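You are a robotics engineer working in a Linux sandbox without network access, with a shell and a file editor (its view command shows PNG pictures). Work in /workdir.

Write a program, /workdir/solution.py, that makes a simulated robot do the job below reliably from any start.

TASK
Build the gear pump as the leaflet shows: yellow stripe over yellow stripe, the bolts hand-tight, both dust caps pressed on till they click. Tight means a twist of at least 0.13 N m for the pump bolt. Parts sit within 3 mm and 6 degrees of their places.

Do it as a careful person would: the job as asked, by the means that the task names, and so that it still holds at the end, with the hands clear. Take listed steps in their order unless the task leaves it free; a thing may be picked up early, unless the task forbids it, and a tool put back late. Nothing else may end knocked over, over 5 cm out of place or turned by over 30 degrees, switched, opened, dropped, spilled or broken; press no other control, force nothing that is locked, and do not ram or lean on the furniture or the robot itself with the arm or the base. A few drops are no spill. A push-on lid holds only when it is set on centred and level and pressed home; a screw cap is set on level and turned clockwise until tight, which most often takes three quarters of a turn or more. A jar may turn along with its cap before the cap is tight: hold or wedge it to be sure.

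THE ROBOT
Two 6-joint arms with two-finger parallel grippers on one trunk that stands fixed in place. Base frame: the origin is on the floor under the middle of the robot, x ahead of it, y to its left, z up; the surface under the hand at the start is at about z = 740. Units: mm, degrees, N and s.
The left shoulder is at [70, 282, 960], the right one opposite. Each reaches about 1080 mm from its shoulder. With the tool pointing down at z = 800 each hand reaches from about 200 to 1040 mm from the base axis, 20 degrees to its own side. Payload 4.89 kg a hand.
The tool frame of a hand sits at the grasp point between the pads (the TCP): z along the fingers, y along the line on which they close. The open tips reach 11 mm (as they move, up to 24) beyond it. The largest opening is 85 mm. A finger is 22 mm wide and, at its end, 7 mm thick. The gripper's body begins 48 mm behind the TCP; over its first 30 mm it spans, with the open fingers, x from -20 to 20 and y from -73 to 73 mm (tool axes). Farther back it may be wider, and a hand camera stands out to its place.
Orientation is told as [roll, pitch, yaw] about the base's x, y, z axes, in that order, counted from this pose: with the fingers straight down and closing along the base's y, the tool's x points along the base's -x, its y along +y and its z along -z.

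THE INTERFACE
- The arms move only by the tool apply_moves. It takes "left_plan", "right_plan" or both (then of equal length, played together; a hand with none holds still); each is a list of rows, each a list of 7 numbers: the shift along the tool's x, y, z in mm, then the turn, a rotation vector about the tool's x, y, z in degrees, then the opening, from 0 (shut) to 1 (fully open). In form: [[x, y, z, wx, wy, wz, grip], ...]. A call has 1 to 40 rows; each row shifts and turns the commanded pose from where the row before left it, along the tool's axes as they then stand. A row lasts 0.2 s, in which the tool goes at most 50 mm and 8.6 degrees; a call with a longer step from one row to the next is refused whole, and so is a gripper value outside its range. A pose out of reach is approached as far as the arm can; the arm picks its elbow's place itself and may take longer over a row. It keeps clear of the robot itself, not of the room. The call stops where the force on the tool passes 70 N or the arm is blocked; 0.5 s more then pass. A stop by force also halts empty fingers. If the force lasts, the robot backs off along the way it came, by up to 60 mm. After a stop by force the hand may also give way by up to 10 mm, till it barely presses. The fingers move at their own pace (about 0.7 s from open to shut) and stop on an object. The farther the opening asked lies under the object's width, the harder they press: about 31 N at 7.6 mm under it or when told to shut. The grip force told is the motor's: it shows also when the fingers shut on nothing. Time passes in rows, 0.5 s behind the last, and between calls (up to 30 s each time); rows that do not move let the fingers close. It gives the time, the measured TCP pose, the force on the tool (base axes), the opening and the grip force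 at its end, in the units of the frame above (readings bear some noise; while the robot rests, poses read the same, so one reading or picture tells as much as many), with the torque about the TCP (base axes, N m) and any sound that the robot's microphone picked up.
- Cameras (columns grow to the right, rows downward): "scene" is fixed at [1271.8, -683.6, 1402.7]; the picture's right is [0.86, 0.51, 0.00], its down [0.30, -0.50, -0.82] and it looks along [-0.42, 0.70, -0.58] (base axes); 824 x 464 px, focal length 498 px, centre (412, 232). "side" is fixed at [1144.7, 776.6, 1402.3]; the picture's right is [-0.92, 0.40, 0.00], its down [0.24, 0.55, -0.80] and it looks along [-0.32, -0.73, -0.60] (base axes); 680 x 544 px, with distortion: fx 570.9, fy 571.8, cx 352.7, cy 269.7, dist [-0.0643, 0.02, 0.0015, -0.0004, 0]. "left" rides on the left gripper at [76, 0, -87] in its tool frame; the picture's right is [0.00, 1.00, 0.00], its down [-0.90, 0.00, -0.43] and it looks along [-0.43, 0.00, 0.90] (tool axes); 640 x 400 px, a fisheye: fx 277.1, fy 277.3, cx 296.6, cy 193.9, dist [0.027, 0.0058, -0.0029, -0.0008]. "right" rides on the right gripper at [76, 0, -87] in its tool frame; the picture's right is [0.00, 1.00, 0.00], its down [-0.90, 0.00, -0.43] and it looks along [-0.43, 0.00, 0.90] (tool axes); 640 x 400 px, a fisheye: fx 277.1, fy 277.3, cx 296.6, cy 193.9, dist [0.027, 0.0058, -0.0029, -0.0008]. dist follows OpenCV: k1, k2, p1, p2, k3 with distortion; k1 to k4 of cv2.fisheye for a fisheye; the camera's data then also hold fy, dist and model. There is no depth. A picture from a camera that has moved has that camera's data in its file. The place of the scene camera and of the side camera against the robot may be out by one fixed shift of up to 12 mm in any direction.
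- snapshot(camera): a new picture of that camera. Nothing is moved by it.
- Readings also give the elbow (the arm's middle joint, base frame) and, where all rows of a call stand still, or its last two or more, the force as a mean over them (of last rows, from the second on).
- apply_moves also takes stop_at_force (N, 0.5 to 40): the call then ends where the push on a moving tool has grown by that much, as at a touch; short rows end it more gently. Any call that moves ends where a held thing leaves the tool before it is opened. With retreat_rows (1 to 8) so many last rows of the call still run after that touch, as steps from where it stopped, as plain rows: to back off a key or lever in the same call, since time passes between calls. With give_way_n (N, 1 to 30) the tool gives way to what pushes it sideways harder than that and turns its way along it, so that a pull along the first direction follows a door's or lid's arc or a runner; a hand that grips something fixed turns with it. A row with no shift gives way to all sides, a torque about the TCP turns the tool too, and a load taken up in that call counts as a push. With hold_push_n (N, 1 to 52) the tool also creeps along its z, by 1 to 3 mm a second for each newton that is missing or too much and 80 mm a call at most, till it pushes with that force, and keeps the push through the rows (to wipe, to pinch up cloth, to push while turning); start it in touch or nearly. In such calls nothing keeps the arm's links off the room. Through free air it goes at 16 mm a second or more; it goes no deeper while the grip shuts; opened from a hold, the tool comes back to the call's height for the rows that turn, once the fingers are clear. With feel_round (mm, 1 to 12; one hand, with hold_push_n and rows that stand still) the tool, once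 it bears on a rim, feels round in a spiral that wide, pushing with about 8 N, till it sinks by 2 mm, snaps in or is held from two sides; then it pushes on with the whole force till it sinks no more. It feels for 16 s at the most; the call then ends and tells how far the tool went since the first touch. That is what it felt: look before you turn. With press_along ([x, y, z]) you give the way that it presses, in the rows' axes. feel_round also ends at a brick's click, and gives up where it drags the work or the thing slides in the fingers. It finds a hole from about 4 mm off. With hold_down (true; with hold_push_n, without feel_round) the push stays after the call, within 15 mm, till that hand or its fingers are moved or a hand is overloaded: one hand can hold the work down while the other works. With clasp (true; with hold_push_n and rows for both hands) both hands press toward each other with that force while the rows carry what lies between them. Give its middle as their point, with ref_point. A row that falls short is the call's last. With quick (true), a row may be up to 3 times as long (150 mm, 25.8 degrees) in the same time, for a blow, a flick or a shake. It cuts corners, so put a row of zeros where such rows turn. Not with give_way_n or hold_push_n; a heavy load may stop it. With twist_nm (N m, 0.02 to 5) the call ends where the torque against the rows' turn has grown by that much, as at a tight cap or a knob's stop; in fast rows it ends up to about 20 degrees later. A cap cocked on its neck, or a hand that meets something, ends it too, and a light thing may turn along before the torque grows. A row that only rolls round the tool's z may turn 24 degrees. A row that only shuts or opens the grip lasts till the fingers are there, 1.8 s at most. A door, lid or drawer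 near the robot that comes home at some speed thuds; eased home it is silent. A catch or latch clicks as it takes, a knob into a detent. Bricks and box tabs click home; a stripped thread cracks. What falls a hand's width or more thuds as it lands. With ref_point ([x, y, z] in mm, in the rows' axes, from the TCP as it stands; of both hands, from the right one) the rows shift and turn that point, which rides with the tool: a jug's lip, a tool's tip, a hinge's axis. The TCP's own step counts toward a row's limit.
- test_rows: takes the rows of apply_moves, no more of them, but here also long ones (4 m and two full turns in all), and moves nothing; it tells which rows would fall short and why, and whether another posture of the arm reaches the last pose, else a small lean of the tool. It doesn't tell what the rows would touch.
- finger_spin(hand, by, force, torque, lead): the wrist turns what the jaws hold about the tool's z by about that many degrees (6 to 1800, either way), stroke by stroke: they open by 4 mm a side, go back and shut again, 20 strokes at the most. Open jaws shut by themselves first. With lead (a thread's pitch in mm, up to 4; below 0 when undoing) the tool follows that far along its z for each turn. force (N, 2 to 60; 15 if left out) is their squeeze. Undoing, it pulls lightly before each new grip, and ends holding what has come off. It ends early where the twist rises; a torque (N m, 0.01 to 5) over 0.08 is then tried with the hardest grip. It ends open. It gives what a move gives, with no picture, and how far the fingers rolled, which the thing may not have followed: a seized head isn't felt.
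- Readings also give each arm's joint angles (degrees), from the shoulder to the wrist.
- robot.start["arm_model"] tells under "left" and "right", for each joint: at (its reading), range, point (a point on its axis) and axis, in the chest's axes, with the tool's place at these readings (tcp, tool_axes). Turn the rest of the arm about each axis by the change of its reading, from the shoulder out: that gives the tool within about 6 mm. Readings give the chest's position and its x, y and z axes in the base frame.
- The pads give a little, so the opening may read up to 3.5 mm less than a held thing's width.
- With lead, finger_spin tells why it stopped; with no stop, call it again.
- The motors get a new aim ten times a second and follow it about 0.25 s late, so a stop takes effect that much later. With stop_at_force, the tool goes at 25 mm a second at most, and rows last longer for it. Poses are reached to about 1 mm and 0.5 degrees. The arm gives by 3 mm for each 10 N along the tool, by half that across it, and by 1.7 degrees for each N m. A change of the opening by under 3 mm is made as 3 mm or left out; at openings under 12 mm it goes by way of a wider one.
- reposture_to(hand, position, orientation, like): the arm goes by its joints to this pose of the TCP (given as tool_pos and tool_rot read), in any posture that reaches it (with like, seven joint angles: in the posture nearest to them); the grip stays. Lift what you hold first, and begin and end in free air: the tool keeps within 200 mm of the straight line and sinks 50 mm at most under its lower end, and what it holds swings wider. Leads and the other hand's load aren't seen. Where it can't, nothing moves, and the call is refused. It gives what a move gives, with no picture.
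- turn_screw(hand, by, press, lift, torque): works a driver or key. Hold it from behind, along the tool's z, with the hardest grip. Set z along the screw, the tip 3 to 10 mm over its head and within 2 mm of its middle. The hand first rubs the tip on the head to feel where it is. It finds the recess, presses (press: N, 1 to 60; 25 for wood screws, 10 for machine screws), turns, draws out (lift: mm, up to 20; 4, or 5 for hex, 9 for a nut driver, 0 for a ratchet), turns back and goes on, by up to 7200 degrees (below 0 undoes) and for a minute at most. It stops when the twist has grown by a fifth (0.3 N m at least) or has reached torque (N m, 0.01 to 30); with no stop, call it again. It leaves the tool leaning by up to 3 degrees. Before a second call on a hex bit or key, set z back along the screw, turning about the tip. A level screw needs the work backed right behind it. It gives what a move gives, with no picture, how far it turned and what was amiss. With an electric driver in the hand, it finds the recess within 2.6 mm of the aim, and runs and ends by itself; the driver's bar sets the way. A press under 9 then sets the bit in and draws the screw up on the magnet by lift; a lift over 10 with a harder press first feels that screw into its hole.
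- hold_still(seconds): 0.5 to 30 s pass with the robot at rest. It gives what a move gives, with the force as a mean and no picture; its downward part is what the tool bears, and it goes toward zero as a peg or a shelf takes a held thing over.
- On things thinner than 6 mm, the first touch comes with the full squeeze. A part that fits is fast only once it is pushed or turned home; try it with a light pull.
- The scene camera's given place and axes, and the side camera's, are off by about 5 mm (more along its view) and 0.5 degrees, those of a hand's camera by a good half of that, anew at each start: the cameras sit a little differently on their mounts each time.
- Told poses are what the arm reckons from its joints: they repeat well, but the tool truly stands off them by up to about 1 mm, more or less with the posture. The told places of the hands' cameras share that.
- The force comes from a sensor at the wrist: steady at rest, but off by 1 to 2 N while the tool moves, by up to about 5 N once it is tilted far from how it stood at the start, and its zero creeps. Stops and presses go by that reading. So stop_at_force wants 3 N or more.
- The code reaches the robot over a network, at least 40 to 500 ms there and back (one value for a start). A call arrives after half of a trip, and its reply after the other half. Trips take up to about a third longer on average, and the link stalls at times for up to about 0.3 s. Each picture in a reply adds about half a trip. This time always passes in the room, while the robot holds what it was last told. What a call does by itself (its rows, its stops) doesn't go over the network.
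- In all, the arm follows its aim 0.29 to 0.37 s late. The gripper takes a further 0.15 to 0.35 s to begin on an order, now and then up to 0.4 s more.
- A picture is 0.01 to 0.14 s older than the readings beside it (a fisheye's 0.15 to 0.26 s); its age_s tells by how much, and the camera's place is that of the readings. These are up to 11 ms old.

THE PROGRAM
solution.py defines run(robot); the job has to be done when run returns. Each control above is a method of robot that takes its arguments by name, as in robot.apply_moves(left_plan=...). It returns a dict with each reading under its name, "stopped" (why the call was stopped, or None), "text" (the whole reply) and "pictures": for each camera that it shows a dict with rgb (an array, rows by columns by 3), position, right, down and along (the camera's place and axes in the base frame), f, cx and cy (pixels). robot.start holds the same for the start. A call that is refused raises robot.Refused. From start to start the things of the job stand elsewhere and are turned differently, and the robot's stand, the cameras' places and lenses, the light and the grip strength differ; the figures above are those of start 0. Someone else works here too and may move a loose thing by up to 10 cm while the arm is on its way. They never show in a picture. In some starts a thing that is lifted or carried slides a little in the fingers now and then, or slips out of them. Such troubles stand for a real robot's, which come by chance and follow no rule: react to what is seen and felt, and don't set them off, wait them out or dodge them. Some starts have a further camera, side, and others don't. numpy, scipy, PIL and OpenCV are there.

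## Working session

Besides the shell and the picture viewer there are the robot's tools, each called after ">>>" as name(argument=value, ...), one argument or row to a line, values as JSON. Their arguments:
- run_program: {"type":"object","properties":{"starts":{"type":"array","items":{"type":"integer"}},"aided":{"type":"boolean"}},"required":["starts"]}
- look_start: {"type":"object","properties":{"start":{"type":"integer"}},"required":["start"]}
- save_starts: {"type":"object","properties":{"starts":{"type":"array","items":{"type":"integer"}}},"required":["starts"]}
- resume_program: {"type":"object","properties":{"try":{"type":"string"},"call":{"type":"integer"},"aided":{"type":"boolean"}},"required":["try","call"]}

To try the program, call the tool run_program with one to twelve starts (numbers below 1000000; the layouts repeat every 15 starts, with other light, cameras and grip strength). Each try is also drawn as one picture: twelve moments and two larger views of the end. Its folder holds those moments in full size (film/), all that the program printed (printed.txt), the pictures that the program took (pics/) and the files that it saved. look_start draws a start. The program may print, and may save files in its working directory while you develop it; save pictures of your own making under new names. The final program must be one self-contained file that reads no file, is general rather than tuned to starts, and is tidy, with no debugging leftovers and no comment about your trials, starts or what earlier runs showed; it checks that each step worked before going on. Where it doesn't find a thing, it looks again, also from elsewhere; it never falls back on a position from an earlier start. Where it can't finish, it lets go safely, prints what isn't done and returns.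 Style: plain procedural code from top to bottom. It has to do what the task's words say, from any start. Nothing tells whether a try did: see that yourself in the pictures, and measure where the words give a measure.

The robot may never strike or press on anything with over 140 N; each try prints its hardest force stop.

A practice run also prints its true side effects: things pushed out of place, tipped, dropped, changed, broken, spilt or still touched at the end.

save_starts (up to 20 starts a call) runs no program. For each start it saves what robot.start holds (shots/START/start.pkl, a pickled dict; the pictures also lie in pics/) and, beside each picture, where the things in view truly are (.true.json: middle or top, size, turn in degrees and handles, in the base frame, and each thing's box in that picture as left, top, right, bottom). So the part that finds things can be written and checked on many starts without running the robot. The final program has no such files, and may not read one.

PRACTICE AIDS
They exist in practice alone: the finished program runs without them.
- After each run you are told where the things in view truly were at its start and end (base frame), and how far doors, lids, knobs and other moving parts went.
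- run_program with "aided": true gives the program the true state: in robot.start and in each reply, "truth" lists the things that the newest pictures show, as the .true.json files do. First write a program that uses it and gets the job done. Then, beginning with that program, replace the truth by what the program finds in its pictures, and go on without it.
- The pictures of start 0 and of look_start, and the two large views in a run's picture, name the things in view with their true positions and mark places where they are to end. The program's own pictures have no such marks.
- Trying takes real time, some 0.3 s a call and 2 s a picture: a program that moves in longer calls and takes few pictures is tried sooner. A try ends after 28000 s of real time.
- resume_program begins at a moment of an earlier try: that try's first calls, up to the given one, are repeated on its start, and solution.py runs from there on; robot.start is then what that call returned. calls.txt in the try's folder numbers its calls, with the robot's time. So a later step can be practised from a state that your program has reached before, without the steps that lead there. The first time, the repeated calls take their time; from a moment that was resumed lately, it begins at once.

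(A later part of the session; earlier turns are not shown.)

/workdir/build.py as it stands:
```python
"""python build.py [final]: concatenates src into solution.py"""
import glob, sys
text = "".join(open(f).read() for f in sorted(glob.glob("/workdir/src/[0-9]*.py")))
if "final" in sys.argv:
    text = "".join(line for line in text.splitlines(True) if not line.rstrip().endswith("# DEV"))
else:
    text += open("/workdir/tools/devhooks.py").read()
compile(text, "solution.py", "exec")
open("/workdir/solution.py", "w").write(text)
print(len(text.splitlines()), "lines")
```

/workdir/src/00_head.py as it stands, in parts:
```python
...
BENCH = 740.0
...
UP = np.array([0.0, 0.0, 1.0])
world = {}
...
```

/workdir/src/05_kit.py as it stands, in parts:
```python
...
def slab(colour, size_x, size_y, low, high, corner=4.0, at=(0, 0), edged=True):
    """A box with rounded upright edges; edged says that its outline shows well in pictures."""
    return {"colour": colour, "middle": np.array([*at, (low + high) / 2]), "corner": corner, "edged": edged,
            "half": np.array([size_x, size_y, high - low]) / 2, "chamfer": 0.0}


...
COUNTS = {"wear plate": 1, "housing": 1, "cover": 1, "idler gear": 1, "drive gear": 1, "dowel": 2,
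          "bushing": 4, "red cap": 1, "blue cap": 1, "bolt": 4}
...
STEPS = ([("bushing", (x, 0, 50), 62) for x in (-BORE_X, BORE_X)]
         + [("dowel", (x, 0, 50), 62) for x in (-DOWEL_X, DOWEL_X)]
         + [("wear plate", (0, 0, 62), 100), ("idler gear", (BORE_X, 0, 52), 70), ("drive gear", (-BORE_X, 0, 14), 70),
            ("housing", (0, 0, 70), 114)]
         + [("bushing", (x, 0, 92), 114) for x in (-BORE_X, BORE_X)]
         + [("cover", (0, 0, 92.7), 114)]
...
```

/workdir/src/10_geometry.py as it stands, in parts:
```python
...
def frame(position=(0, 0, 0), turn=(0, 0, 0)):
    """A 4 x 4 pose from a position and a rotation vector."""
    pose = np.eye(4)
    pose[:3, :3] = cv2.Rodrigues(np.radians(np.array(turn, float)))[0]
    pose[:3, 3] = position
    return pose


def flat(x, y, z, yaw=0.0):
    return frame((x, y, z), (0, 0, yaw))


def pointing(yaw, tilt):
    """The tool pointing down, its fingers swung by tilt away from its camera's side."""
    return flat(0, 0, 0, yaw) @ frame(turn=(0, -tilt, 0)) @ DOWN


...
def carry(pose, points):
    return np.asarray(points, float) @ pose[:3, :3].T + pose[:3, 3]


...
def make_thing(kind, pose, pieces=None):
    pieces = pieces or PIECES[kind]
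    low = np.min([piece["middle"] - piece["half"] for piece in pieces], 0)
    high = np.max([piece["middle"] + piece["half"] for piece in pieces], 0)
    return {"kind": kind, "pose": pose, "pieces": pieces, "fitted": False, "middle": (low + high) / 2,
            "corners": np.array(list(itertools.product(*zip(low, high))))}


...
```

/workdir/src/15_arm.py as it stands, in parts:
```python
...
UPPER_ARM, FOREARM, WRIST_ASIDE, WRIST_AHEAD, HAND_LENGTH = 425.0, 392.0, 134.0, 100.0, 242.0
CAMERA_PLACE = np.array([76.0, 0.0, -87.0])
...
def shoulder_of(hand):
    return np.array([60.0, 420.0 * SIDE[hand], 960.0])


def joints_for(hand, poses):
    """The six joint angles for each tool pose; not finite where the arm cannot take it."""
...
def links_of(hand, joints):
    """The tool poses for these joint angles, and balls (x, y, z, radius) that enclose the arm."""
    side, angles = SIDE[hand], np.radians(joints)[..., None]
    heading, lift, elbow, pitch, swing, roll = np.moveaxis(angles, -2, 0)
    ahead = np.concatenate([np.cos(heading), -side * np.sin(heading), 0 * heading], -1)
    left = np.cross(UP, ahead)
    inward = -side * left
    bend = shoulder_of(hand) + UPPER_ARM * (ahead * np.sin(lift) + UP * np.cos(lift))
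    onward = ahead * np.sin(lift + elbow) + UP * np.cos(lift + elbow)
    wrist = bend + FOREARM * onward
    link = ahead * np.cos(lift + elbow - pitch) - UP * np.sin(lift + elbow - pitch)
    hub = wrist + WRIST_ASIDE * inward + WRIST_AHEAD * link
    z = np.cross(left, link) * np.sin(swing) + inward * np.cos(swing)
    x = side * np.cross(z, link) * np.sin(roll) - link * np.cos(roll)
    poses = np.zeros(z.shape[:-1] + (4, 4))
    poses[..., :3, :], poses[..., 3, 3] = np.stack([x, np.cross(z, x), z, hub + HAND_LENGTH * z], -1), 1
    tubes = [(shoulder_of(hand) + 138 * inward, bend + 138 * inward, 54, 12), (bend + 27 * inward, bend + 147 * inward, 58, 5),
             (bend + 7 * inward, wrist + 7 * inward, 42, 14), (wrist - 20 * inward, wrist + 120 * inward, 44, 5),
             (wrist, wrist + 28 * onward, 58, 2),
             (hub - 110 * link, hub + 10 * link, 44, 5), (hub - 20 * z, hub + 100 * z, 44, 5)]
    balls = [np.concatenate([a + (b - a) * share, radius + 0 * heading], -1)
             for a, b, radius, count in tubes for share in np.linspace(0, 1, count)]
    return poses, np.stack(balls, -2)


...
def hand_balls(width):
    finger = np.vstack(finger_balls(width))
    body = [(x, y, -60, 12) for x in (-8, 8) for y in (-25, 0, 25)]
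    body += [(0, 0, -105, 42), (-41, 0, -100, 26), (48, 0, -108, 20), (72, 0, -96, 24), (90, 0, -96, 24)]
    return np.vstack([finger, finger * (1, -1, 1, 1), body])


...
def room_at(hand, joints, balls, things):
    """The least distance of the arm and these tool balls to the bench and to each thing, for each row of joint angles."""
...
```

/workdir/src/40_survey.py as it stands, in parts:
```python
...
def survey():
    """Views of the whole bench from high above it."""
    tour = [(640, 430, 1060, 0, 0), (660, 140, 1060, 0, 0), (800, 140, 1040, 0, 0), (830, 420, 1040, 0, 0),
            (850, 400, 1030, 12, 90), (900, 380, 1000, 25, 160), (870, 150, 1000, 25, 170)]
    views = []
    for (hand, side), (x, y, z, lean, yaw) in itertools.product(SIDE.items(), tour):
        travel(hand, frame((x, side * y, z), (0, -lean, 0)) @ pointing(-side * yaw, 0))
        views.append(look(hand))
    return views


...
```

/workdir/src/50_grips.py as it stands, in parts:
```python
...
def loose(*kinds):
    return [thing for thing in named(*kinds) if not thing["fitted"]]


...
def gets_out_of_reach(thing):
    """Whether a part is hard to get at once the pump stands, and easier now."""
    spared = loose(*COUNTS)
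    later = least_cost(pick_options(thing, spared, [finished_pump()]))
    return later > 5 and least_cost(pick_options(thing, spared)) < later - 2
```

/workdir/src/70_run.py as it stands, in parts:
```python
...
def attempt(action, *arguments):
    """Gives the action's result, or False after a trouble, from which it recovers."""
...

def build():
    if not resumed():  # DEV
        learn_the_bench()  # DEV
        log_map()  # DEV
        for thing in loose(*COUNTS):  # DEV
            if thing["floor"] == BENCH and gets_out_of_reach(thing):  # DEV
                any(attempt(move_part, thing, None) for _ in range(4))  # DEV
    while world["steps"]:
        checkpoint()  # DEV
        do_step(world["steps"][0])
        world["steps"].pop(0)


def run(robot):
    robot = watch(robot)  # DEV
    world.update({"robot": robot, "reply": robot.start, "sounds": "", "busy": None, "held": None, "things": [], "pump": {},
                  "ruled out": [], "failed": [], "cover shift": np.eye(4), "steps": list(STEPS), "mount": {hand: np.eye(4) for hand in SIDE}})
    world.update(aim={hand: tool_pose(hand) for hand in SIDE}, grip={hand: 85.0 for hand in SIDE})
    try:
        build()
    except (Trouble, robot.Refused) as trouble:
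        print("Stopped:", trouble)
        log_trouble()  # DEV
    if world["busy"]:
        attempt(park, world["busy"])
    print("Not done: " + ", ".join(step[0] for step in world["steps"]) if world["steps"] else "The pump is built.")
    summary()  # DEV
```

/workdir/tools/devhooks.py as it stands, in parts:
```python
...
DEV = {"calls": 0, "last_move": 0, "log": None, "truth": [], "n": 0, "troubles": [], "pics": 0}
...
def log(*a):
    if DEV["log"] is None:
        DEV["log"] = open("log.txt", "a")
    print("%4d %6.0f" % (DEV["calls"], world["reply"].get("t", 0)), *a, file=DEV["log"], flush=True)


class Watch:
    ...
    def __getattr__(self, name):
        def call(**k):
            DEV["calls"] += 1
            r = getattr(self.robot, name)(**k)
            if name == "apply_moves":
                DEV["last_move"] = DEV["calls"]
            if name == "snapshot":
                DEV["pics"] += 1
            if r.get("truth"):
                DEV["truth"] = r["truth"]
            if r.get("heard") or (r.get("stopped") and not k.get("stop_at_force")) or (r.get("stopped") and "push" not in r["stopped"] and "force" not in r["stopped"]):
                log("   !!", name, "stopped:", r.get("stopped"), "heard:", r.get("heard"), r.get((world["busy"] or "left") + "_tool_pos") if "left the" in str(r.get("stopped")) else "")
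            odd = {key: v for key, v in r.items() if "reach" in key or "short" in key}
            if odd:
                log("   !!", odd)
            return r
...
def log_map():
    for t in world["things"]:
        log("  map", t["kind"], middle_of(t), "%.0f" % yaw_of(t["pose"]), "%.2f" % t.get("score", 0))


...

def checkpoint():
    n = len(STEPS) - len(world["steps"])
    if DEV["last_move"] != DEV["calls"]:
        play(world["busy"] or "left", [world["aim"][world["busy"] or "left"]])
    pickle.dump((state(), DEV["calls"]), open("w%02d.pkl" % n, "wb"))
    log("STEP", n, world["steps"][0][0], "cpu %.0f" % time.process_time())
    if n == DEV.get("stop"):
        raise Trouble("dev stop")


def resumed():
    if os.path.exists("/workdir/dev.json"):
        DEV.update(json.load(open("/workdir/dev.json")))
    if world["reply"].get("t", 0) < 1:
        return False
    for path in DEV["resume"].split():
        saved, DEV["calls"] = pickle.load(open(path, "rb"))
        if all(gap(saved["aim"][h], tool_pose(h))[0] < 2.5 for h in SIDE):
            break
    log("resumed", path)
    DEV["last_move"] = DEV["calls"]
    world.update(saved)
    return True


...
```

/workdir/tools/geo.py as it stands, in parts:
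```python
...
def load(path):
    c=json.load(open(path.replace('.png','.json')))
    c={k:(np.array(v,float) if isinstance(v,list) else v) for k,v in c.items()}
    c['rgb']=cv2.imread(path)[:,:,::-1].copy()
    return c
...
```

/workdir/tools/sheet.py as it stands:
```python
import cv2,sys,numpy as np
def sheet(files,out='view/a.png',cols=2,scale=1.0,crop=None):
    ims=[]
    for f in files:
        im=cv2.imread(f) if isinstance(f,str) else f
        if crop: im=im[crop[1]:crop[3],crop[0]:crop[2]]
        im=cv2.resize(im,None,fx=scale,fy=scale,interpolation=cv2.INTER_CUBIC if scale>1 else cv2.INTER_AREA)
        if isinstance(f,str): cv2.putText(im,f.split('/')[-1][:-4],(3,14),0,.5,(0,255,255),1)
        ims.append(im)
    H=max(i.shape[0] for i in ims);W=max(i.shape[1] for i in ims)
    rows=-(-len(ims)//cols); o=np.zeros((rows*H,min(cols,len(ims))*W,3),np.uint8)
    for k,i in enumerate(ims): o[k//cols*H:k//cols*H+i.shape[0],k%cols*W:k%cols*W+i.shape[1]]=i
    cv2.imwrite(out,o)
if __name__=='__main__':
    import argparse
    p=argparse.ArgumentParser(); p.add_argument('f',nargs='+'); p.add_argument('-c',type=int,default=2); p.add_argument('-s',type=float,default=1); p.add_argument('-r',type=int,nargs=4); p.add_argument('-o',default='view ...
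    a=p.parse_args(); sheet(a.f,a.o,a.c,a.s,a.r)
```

```bash
cd /workdir; cat tools/t4.py tools/t7.py tools/t16.py; ls data | head -50; ls runs; ls shots/3/pics; python - <<'E'
import json
for s in (1,3):
    for t in json.load(open(f'/workdir/shots/{s}/pics/000_scene.true.json'))['things']:
        print(s,t['name'],t.get('centre'),t.get('size'),t.get('yaw'))
E
```

```text
from dev import *
def surveyviews(s): return [loadview(f) for f in sorted(glob.glob(f'data/survey{s}/pics/*_[lr]*.png'))]
def truepump(s):
    d=[t for t in truths(s) if t['name']=='idler gear'][0]; A=d['centre'][0]<800
    return flat(860,d['centre'][1]+231,740,90) if A else flat(840,d['centre'][1]-231,740,-90)
if __name__=='__main__':
  for s in map(int,sys.argv[1:]):
    t0=time.time(); vs=surveyviews(s); tr=truths(s); P=truepump(s)
    coarse=make_chart(vs,(400,-720),(1280,720),6); ch=make_chart(vs,(480,-640),(1220,640),2.5)
    print('start',s,'pump',P[:2,3],yaw_of(P))
    for kind,way,floor,c in [('leaflet','upright',740,coarse),('base','upright',740,ch),('tall rack','upright',740,ch),('low rack','upright',740,ch),('wear plate','upright',749,ch),('housing','upright',740,ch),('cover','upright',740,ch),('drive gear','upright',740,ch),('idler gear','upright',782,ch),('dowel','upright',774,ch),('bushing','upright',740,ch),('red cap','upright',740,ch),('blue cap','upright',740,ch),('bolt','lying',740,ch)]:
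        t1=time.time(); m=matches(c,kind,way,floor); out=[]
        for sc,p in m[:COUNTS.get(kind,1)+3]:
            mid=middle_of(make_thing(kind,p)); T=[t for t in tr if t['name']==kind]
            d=min([length(mid[:2]-t['centre'][:2]) for t in T] or [-1])
            out.append(f'{sc:.2f}'+(f'[{d:.0f}]' if 0<=d<12 else f'({mid[0]:.0f},{mid[1]:.0f},{yaw_of(p):.0f})'))
        print(f'  {kind:11s} {time.time()-t1:.1f}s',' '.join(out))
from t4 import *
for s in map(int,sys.argv[1:]):
    t0=time.time(); vs=surveyviews(s); tr=truths(s); P=truepump(s)
    world['mount']={'left':np.eye(4),'right':np.eye(4)}
    if s==13: world['mount']=pickle.load(open('runs/012_start13/w.pkl','rb'))['mount']
    map_large_things(vs); map_small_things(vs); out=[]; last=None
    for th in world['things']:
        kind=th['kind']; mid=middle_of(th); T=[t for t in tr if t['name']==kind]
        if kind in('leaflet foot','plate stand'): continue
        if kind!=last: out.append('| '+kind)
        last=kind
        d=min([length(mid[:2]-t['centre'][:2]) for t in T] or [-1])
        if kind in('base','tall rack','low rack'): d=length(mid[:2]-carry(P,{'base':(0,0,0),'tall rack':(-213,110,0),'low rack':(200,90,0)}[kind])[:2])
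        if kind=='clutter': out.append(f"({mid[0]:.0f},{mid[1]:.0f} {2*th['pieces'][0]['half'][0]:.0f}x{2*th['pieces'][0]['half'][1]:.0f})"); continue
        out.append(f"{th.get('score',0):.2f}"+(f'[{d:.0f}]' if 0<=d<12 else f"({mid[0]:.0f},{mid[1]:.0f},{yaw_of(th['pose']):.0f})"))
    print(s,f'{time.time()-t0:.0f}s',' '.join(out),flush=True)
    pickle.dump({k:world[k] for k in('things','bench')},open(f'data/map{s}.pkl','wb'))
import sys; sys.path.insert(0,'/workdir/tools')
from why import *
import t10
t10.world=world
def scene(s):
    t10.scene(s)
for s,k,xy in ((1,'housing',(1087,161)),(3,'bushing',(1103,-200)),(14,'bolt',(1006,30))):
    scene(s); print('==',s); why(nearest(k,xy),7)
    for t in named('leaflet','clutter'): print(t['kind'],middle_of(t),t['pieces'][0]['half'],'%.0f'%yaw_of(t['pose']))
map0.pkl
map1.pkl
map10.pkl
map11.pkl
map12.pkl
map13.pkl
map14.pkl
map2.pkl
map3.pkl
map4.pkl
map5.pkl
map6.pkl
map7.pkl
map8.pkl
map9.pkl
survey0
survey1
survey10
survey11
survey12
survey13
survey14
survey2
survey3
survey4
survey5
survey6
survey7
survey8
survey9
002_start2
003_start0
004_start13
005_start1
005_start5
005_start9
006_start0
006_start10
006_start11
006_start12
006_start13
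006_start14
006_start2
006_start3
006_start4
006_start6
006_start7
006_start8
007_start13
008_start13
009_start13
010_start13
011_start13
012_start13
013_start13
014_start13
015_start13
016_start0
016_start13
016_start4
017_start0
017_start10
017_start11
017_start13
017_start2
017_start5
017_start6
017_start7
017_start8
017_start9
018_start9
019_start5
020_start5
021_start0
022_start5
022_start7
023_start3
000_left.json
000_left.png
000_left.true.json
000_right.json
000_right.png
000_right.true.json
000_scene.json
000_scene.png
000_scene.true.json
000_side.json
000_side.png
000_side.true.json
1 bronze bushing [714.0, -25.0, 750.0] [20.0, 20.0, 20.0] -63.0
1 bronze bushing [675.0, -264.0, 750.0] [20.0, 20.0, 20.0] -144.0
1 bronze bushing [971.0, -20.0, 750.0] [20.0, 20.0, 20.0] 151.0
1 bronze bushing [669.0, -82.0, 750.0] [20.0, 20.0, 20.0] -86.0
1 dowel pin [750.0, -181.0, 799.0] [8.0, 8.0, 50.0] 90.0
1 dowel pin [750.0, -141.0, 799.0] [8.0, 8.0, 50.0] 90.0
1 drive gear [911.0, -225.0, 790.0] [36.0, 34.0, 100.0] -85.0
1 idler gear [750.0, -231.0, 813.0] [36.0, 34.0, 62.0] 90.0
1 wear plate [838.0, -290.0, 753.0] [108.0, 58.0, 8.0] 90.0
1 gear housing [1087.0, 161.0, 751.0] [108.0, 58.0, 22.0] -118.0
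1 pump cover [963.0, 398.0, 761.0] [108.0, 58.0, 42.0] 0.0
1 blue dust cap [702.0, 229.0, 749.0] [23.0, 23.0, 18.0] 68.0
1 red dust cap [678.0, 186.0, 749.0] [18.0, 18.0, 18.0] -62.0
1 pump bolt [794.0, -45.0, 747.0] [20.0, 20.0, 76.0] -177.0
1 pump bolt [995.0, 43.0, 747.0] [20.0, 20.0, 76.0] 132.0
1 pump bolt [647.0, 271.0, 747.0] [20.0, 20.0, 76.0] 156.0
3 bronze bushing [852.0, -271.0, 750.0] [20.0, 20.0, 20.0] 69.0
3 bronze bushing [1103.0, -200.0, 750.0] [20.0, 20.0, 20.0] 123.0
3 bronze bushing [804.0, -29.0, 750.0] [20.0, 20.0, 20.0] -103.0
3 bronze bushing [676.0, -105.0, 750.0] [20.0, 20.0, 20.0] 165.0
3 dowel pin [750.0, -81.0, 799.0] [8.0, 8.0, 50.0] 90.0
3 dowel pin [750.0, -41.0, 799.0] [8.0, 8.0, 50.0] 90.0
3 drive gear [896.0, -51.0, 790.0] [36.0, 34.0, 100.0] 72.0
3 idler gear [750.0, -131.0, 813.0] [36.0, 34.0, 62.0] 90.0
3 wear plate [838.0, -186.0, 753.0] [108.0, 58.0, 8.0] 96.0
3 gear housing [1035.0, 166.0, 751.0] [108.0, 58.0, 22.0] 63.0
3 pump cover [970.0, 506.0, 761.0] [108.0, 58.0, 42.0] -46.0
3 blue dust cap [836.0, 273.0, 749.0] [23.0, 23.0, 18.0] 51.0
3 red dust cap [720.0, 290.0, 749.0] [18.0, 18.0, 18.0] 103.0
3 pump bolt [750.0, 123.0, 747.0] [20.0, 20.0, 76.0] -165.0
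3 pump bolt [769.0, 208.0, 747.0] [20.0, 20.0, 76.0] 71.0
3 pump bolt [724.0, 30.0, 747.0] [20.0, 20.0, 76.0] -93.0
```

View /workdir/shots/3/pics/000_scene.png

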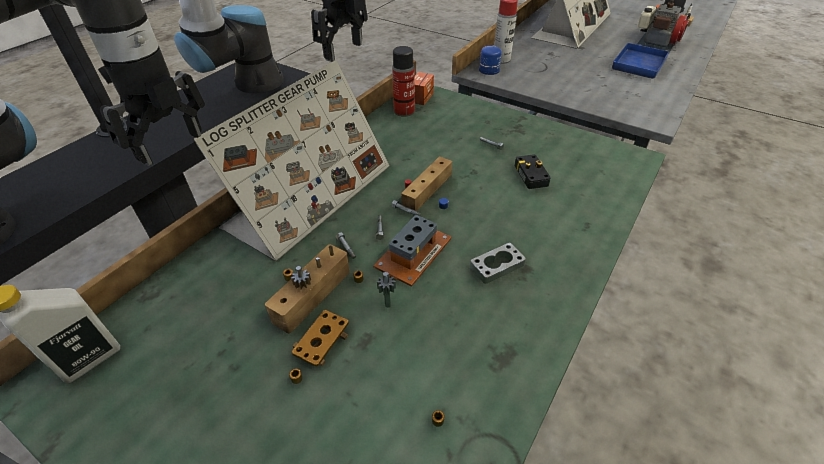

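```bash
cd /workdir; python - <<'E'
import re
p='src/15_arm.py'; s=open(p).read()
old=s[s.index("    tubes = [(shoulder_of(hand) + 138"):s.index("    balls = [np.concatenate([a + (b - a)")]
new='''    upper, fore = bend + 138 * inward, bend + 7 * inward
    tubes = [(upper - UPPER_ARM * rising, upper - 140 * rising, 54, 8), (upper - 110 * rising, upper, 82, 4),
             (fore, fore + 70 * onward, 62, 3), (fore + 100 * onward, fore + 310 * onward, 42, 9),
             (fore + 330 * onward, fore + 402 * onward, 63, 4), (wrist, wrist + 120 * inward, 44, 5),
             (hub - 115 * link, hub + 10 * link, 44, 5), (hub - 20 * z, hub + 100 * z, 44, 5)]
'''
s=s.replace(old,new)
s=s.replace('''    bend = shoulder_of(hand) + UPPER_ARM * (ahead * np.sin(lift) + UP * np.cos(lift))
''','''    rising = ahead * np.sin(lift) + UP * np.cos(lift)
    bend = shoulder_of(hand) + UPPER_ARM * rising
''')
open(p,'w').write(s)
p='tools/devhooks.py'; s=open(p).read()
s=s.replace('''if "reach" in key or "short" in key}''','''if "reach" in key or "short" in key or "leant" in key}''')
open(p,'w').write(s)
E
grep -h -o -E "stopped: [^;]*" runs/01[6-9]*/log.txt runs/02*/log.txt | sed -E 's/[0-9.]+/N/g' | cut -c1-150 | sort | uniq -c | sort -rn | head -20
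cat > tools/t18.py <<'E'
from dev import *
for (x,y,z,lean,yaw) in [(640, 430, 1060, 0, 0), (660, 140, 1060, 0, 0), (800, 140, 1040, 0, 0), (830, 420, 1040, 0, 0),(850, 400, 1030, 12, 90), (900, 380, 1000, 25, 160), (870, 150, 1000, 25, 170),(520,560,1060,0,0),(520,720,1060,0,0),(520,640,1060,0,0),(700,640,1040,0,0),(420,640,1060,0,0),(600,520,1090,0,0)]:
    T=frame((x,y,z),(0,-lean,0))@pointing(-yaw,0); j=joints_for('left',T[None]); P,B=links_of('left',j)
    th=[make_thing("unknown", flat(850, 0, BENCH), [slab(None, 800, 1600, 0, 215)])]
    print((x,y,z,lean,yaw),j.round(),room_at('left',j,hand_balls(85),th).ravel(),'lowest',(B[0,:,2]-B[0,:,3])[8:].min().round(), 'cam',carry(T,CAMERA_PLACE).round())
E
python tools/t18.py
```

```text
    126 stopped: stopped in row N (left hand): the arm was blocked (forearm on something outside)
     25 stopped: the grip shut on nothing heard: None
     23 stopped: the twist at the wrist rose to the torque asked for heard: None
     15 stopped: the jaws are shut, and hold nothing heard: None
      8 stopped: stopped in row N (left hand): the held thing left the tool
      7 stopped: stopped in row N (right hand): it sank and bears again, or is held from two sides
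      6 stopped: stopped in row N (left hand): it sank and bears again, or is held from two sides
      5 stopped: stopped in row N (left hand): the force on the tool changed by as much as was asked
      4 stopped: the twist at the wrist rose to the torque asked for heard: None 
      4 stopped: stopped in row N (right hand): the held thing left the tool
      4 stopped: stopped in row N (left hand): the arm was blocked
      3 stopped: stopped in row N (right hand): the force on the tool changed by as much as was asked
      1 stopped: stopped in row N (left hand): the force on the tool passed its limit at N N (the readings are from after the stop) (hand on the other arm)
      1 stopped: it turns too hard, or the strokes slip, at about N N m heard: None
(640, 430, 1060, 0, 0) [[-14.  11.  90. 101.  90. -14.]] [166.  40.] lowest 1158.0 cam [ 564.  430. 1147.]
(660, 140, 1060, 0, 0) [[13. 22. 75. 98. 90. 13.]] [166.  40.] lowest 1158.0 cam [ 584.  140. 1147.]
(800, 140, 1040, 0, 0) [[11. 43. 46. 89. 90. 11.]] [166.  40.] lowest 1110.0 cam [ 724.  140. 1127.]
(830, 420, 1040, 0, 0) [[-10.  39.  53.  91.  90. -10.]] [166.  40.] lowest 1123.0 cam [ 754.  420. 1127.]
(850, 400, 1030, 12, 90) [[ -9.  35.  64. 111.  88. -99.]] [166.  40.] lowest 1125.0 cam [ 832.  476. 1115.]
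(900, 380, 1000, 25, 160) [[  -7.   38.   69.  132.   87. -167.]] [166.    23.78] lowest 1085.0 cam [ 928.  406. 1109.]
(870, 150, 1000, 25, 170) [[  11.   41.   65.  130.   94. -160.]] [166.    27.09] lowest 1085.0 cam [ 901.  163. 1110.]
(520, 560, 1060, 0, 0) [[-33.  -3. 105. 102.  90. -33.]] [166.  40.] lowest 1158.0 cam [ 444.  560. 1147.]
(520, 720, 1060, 0, 0) [[-47.   7.  95. 102.  90. -47.]] [166.  40.] lowest 1158.0 cam [ 444.  720. 1147.]
(520, 640, 1060, 0, 0) [[-41.   1. 101. 102.  90. -41.]] [166.  40.] lowest 1158.0 cam [ 444.  640. 1147.]
(700, 640, 1040, 0, 0) [[-30.  25.  75.  99.  90. -30.]] [166.  40.] lowest 1138.0 cam [ 624.  640. 1127.]
(420, 640, 1060, 0, 0) [[-50. -12. 112. 101.  90. -50.]] [166.  40.] lowest 1158.0 cam [ 344.  640. 1147.]
(600, 520, 1090, 0, 0) [[-25.   6.  92.  97.  90. -25.]] [166.  40.] lowest 1188.0 cam [ 524.  520. 1177.]
```

```bash
cd /workdir; python - <<'E'
p='src/40_survey.py'; s=open(p).read()
s=s.replace('''    tour = [(640, 430, 1060, 0, 0), (660''','''    tour = [(520, 720, 1060, 0, 0), (420, 640, 1060, 0, 0), (420, 480, 1060, 0, 0), (520, 560, 1060, 0, 0), (640, 430, 1060, 0, 0), (660''')
open(p,'w').write(s)
p='src/70_run.py'; s=open(p).read()
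old=s[s.index("def build():"):s.index("def run(robot):")]
new='''def fetch_early():
    """Moves to handier places the parts that the growing pump would put out of reach."""
    for _ in range(10):
        awkward = [thing for thing in loose(*COUNTS) if thing["floor"] == BENCH and gets_out_of_reach(thing)]
        if not awkward:
            return
        attempt(move_part, awkward[0], None)


def build():
    learn_the_bench()
    fetch_early()
    while world["steps"]:
        do_step(world["steps"][0])
        world["steps"].pop(0)


'''
s=s.replace(old,new)
open(p,'w').write(s)
p='tools/devhooks.py'; s=open(p).read()
s=s.replace('''def checkpoint():
    n = len(STEPS) - len(world["steps"])
''','''def checkpoint(n):
''')
s=s.replace('''open("w%02d.pkl" % n, "wb"))''','''open("w%02d.pkl" % n if n >= 0 else "wmap.pkl", "wb"))''')
s=s.replace('''    log("resumed", path)
''','''    log("resumed", path)
    DEV["skip early"] = "wmap" not in path
''')
s+='''

_learn_the_bench, _fetch_early, _do_step = learn_the_bench, fetch_early, do_step


def learn_the_bench():
    if not resumed():
        _learn_the_bench()
        log_map()
        checkpoint(-1)


def fetch_early():
    if not DEV.get("skip early"):
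        _fetch_early()


def do_step(step):
    checkpoint(len(STEPS) - len(world["steps"]))
    _do_step(step)
'''
open(p,'w').write(s)
E
echo '{"stop": -1}' > dev.json; python build.py
```

```text
1873 lines
```

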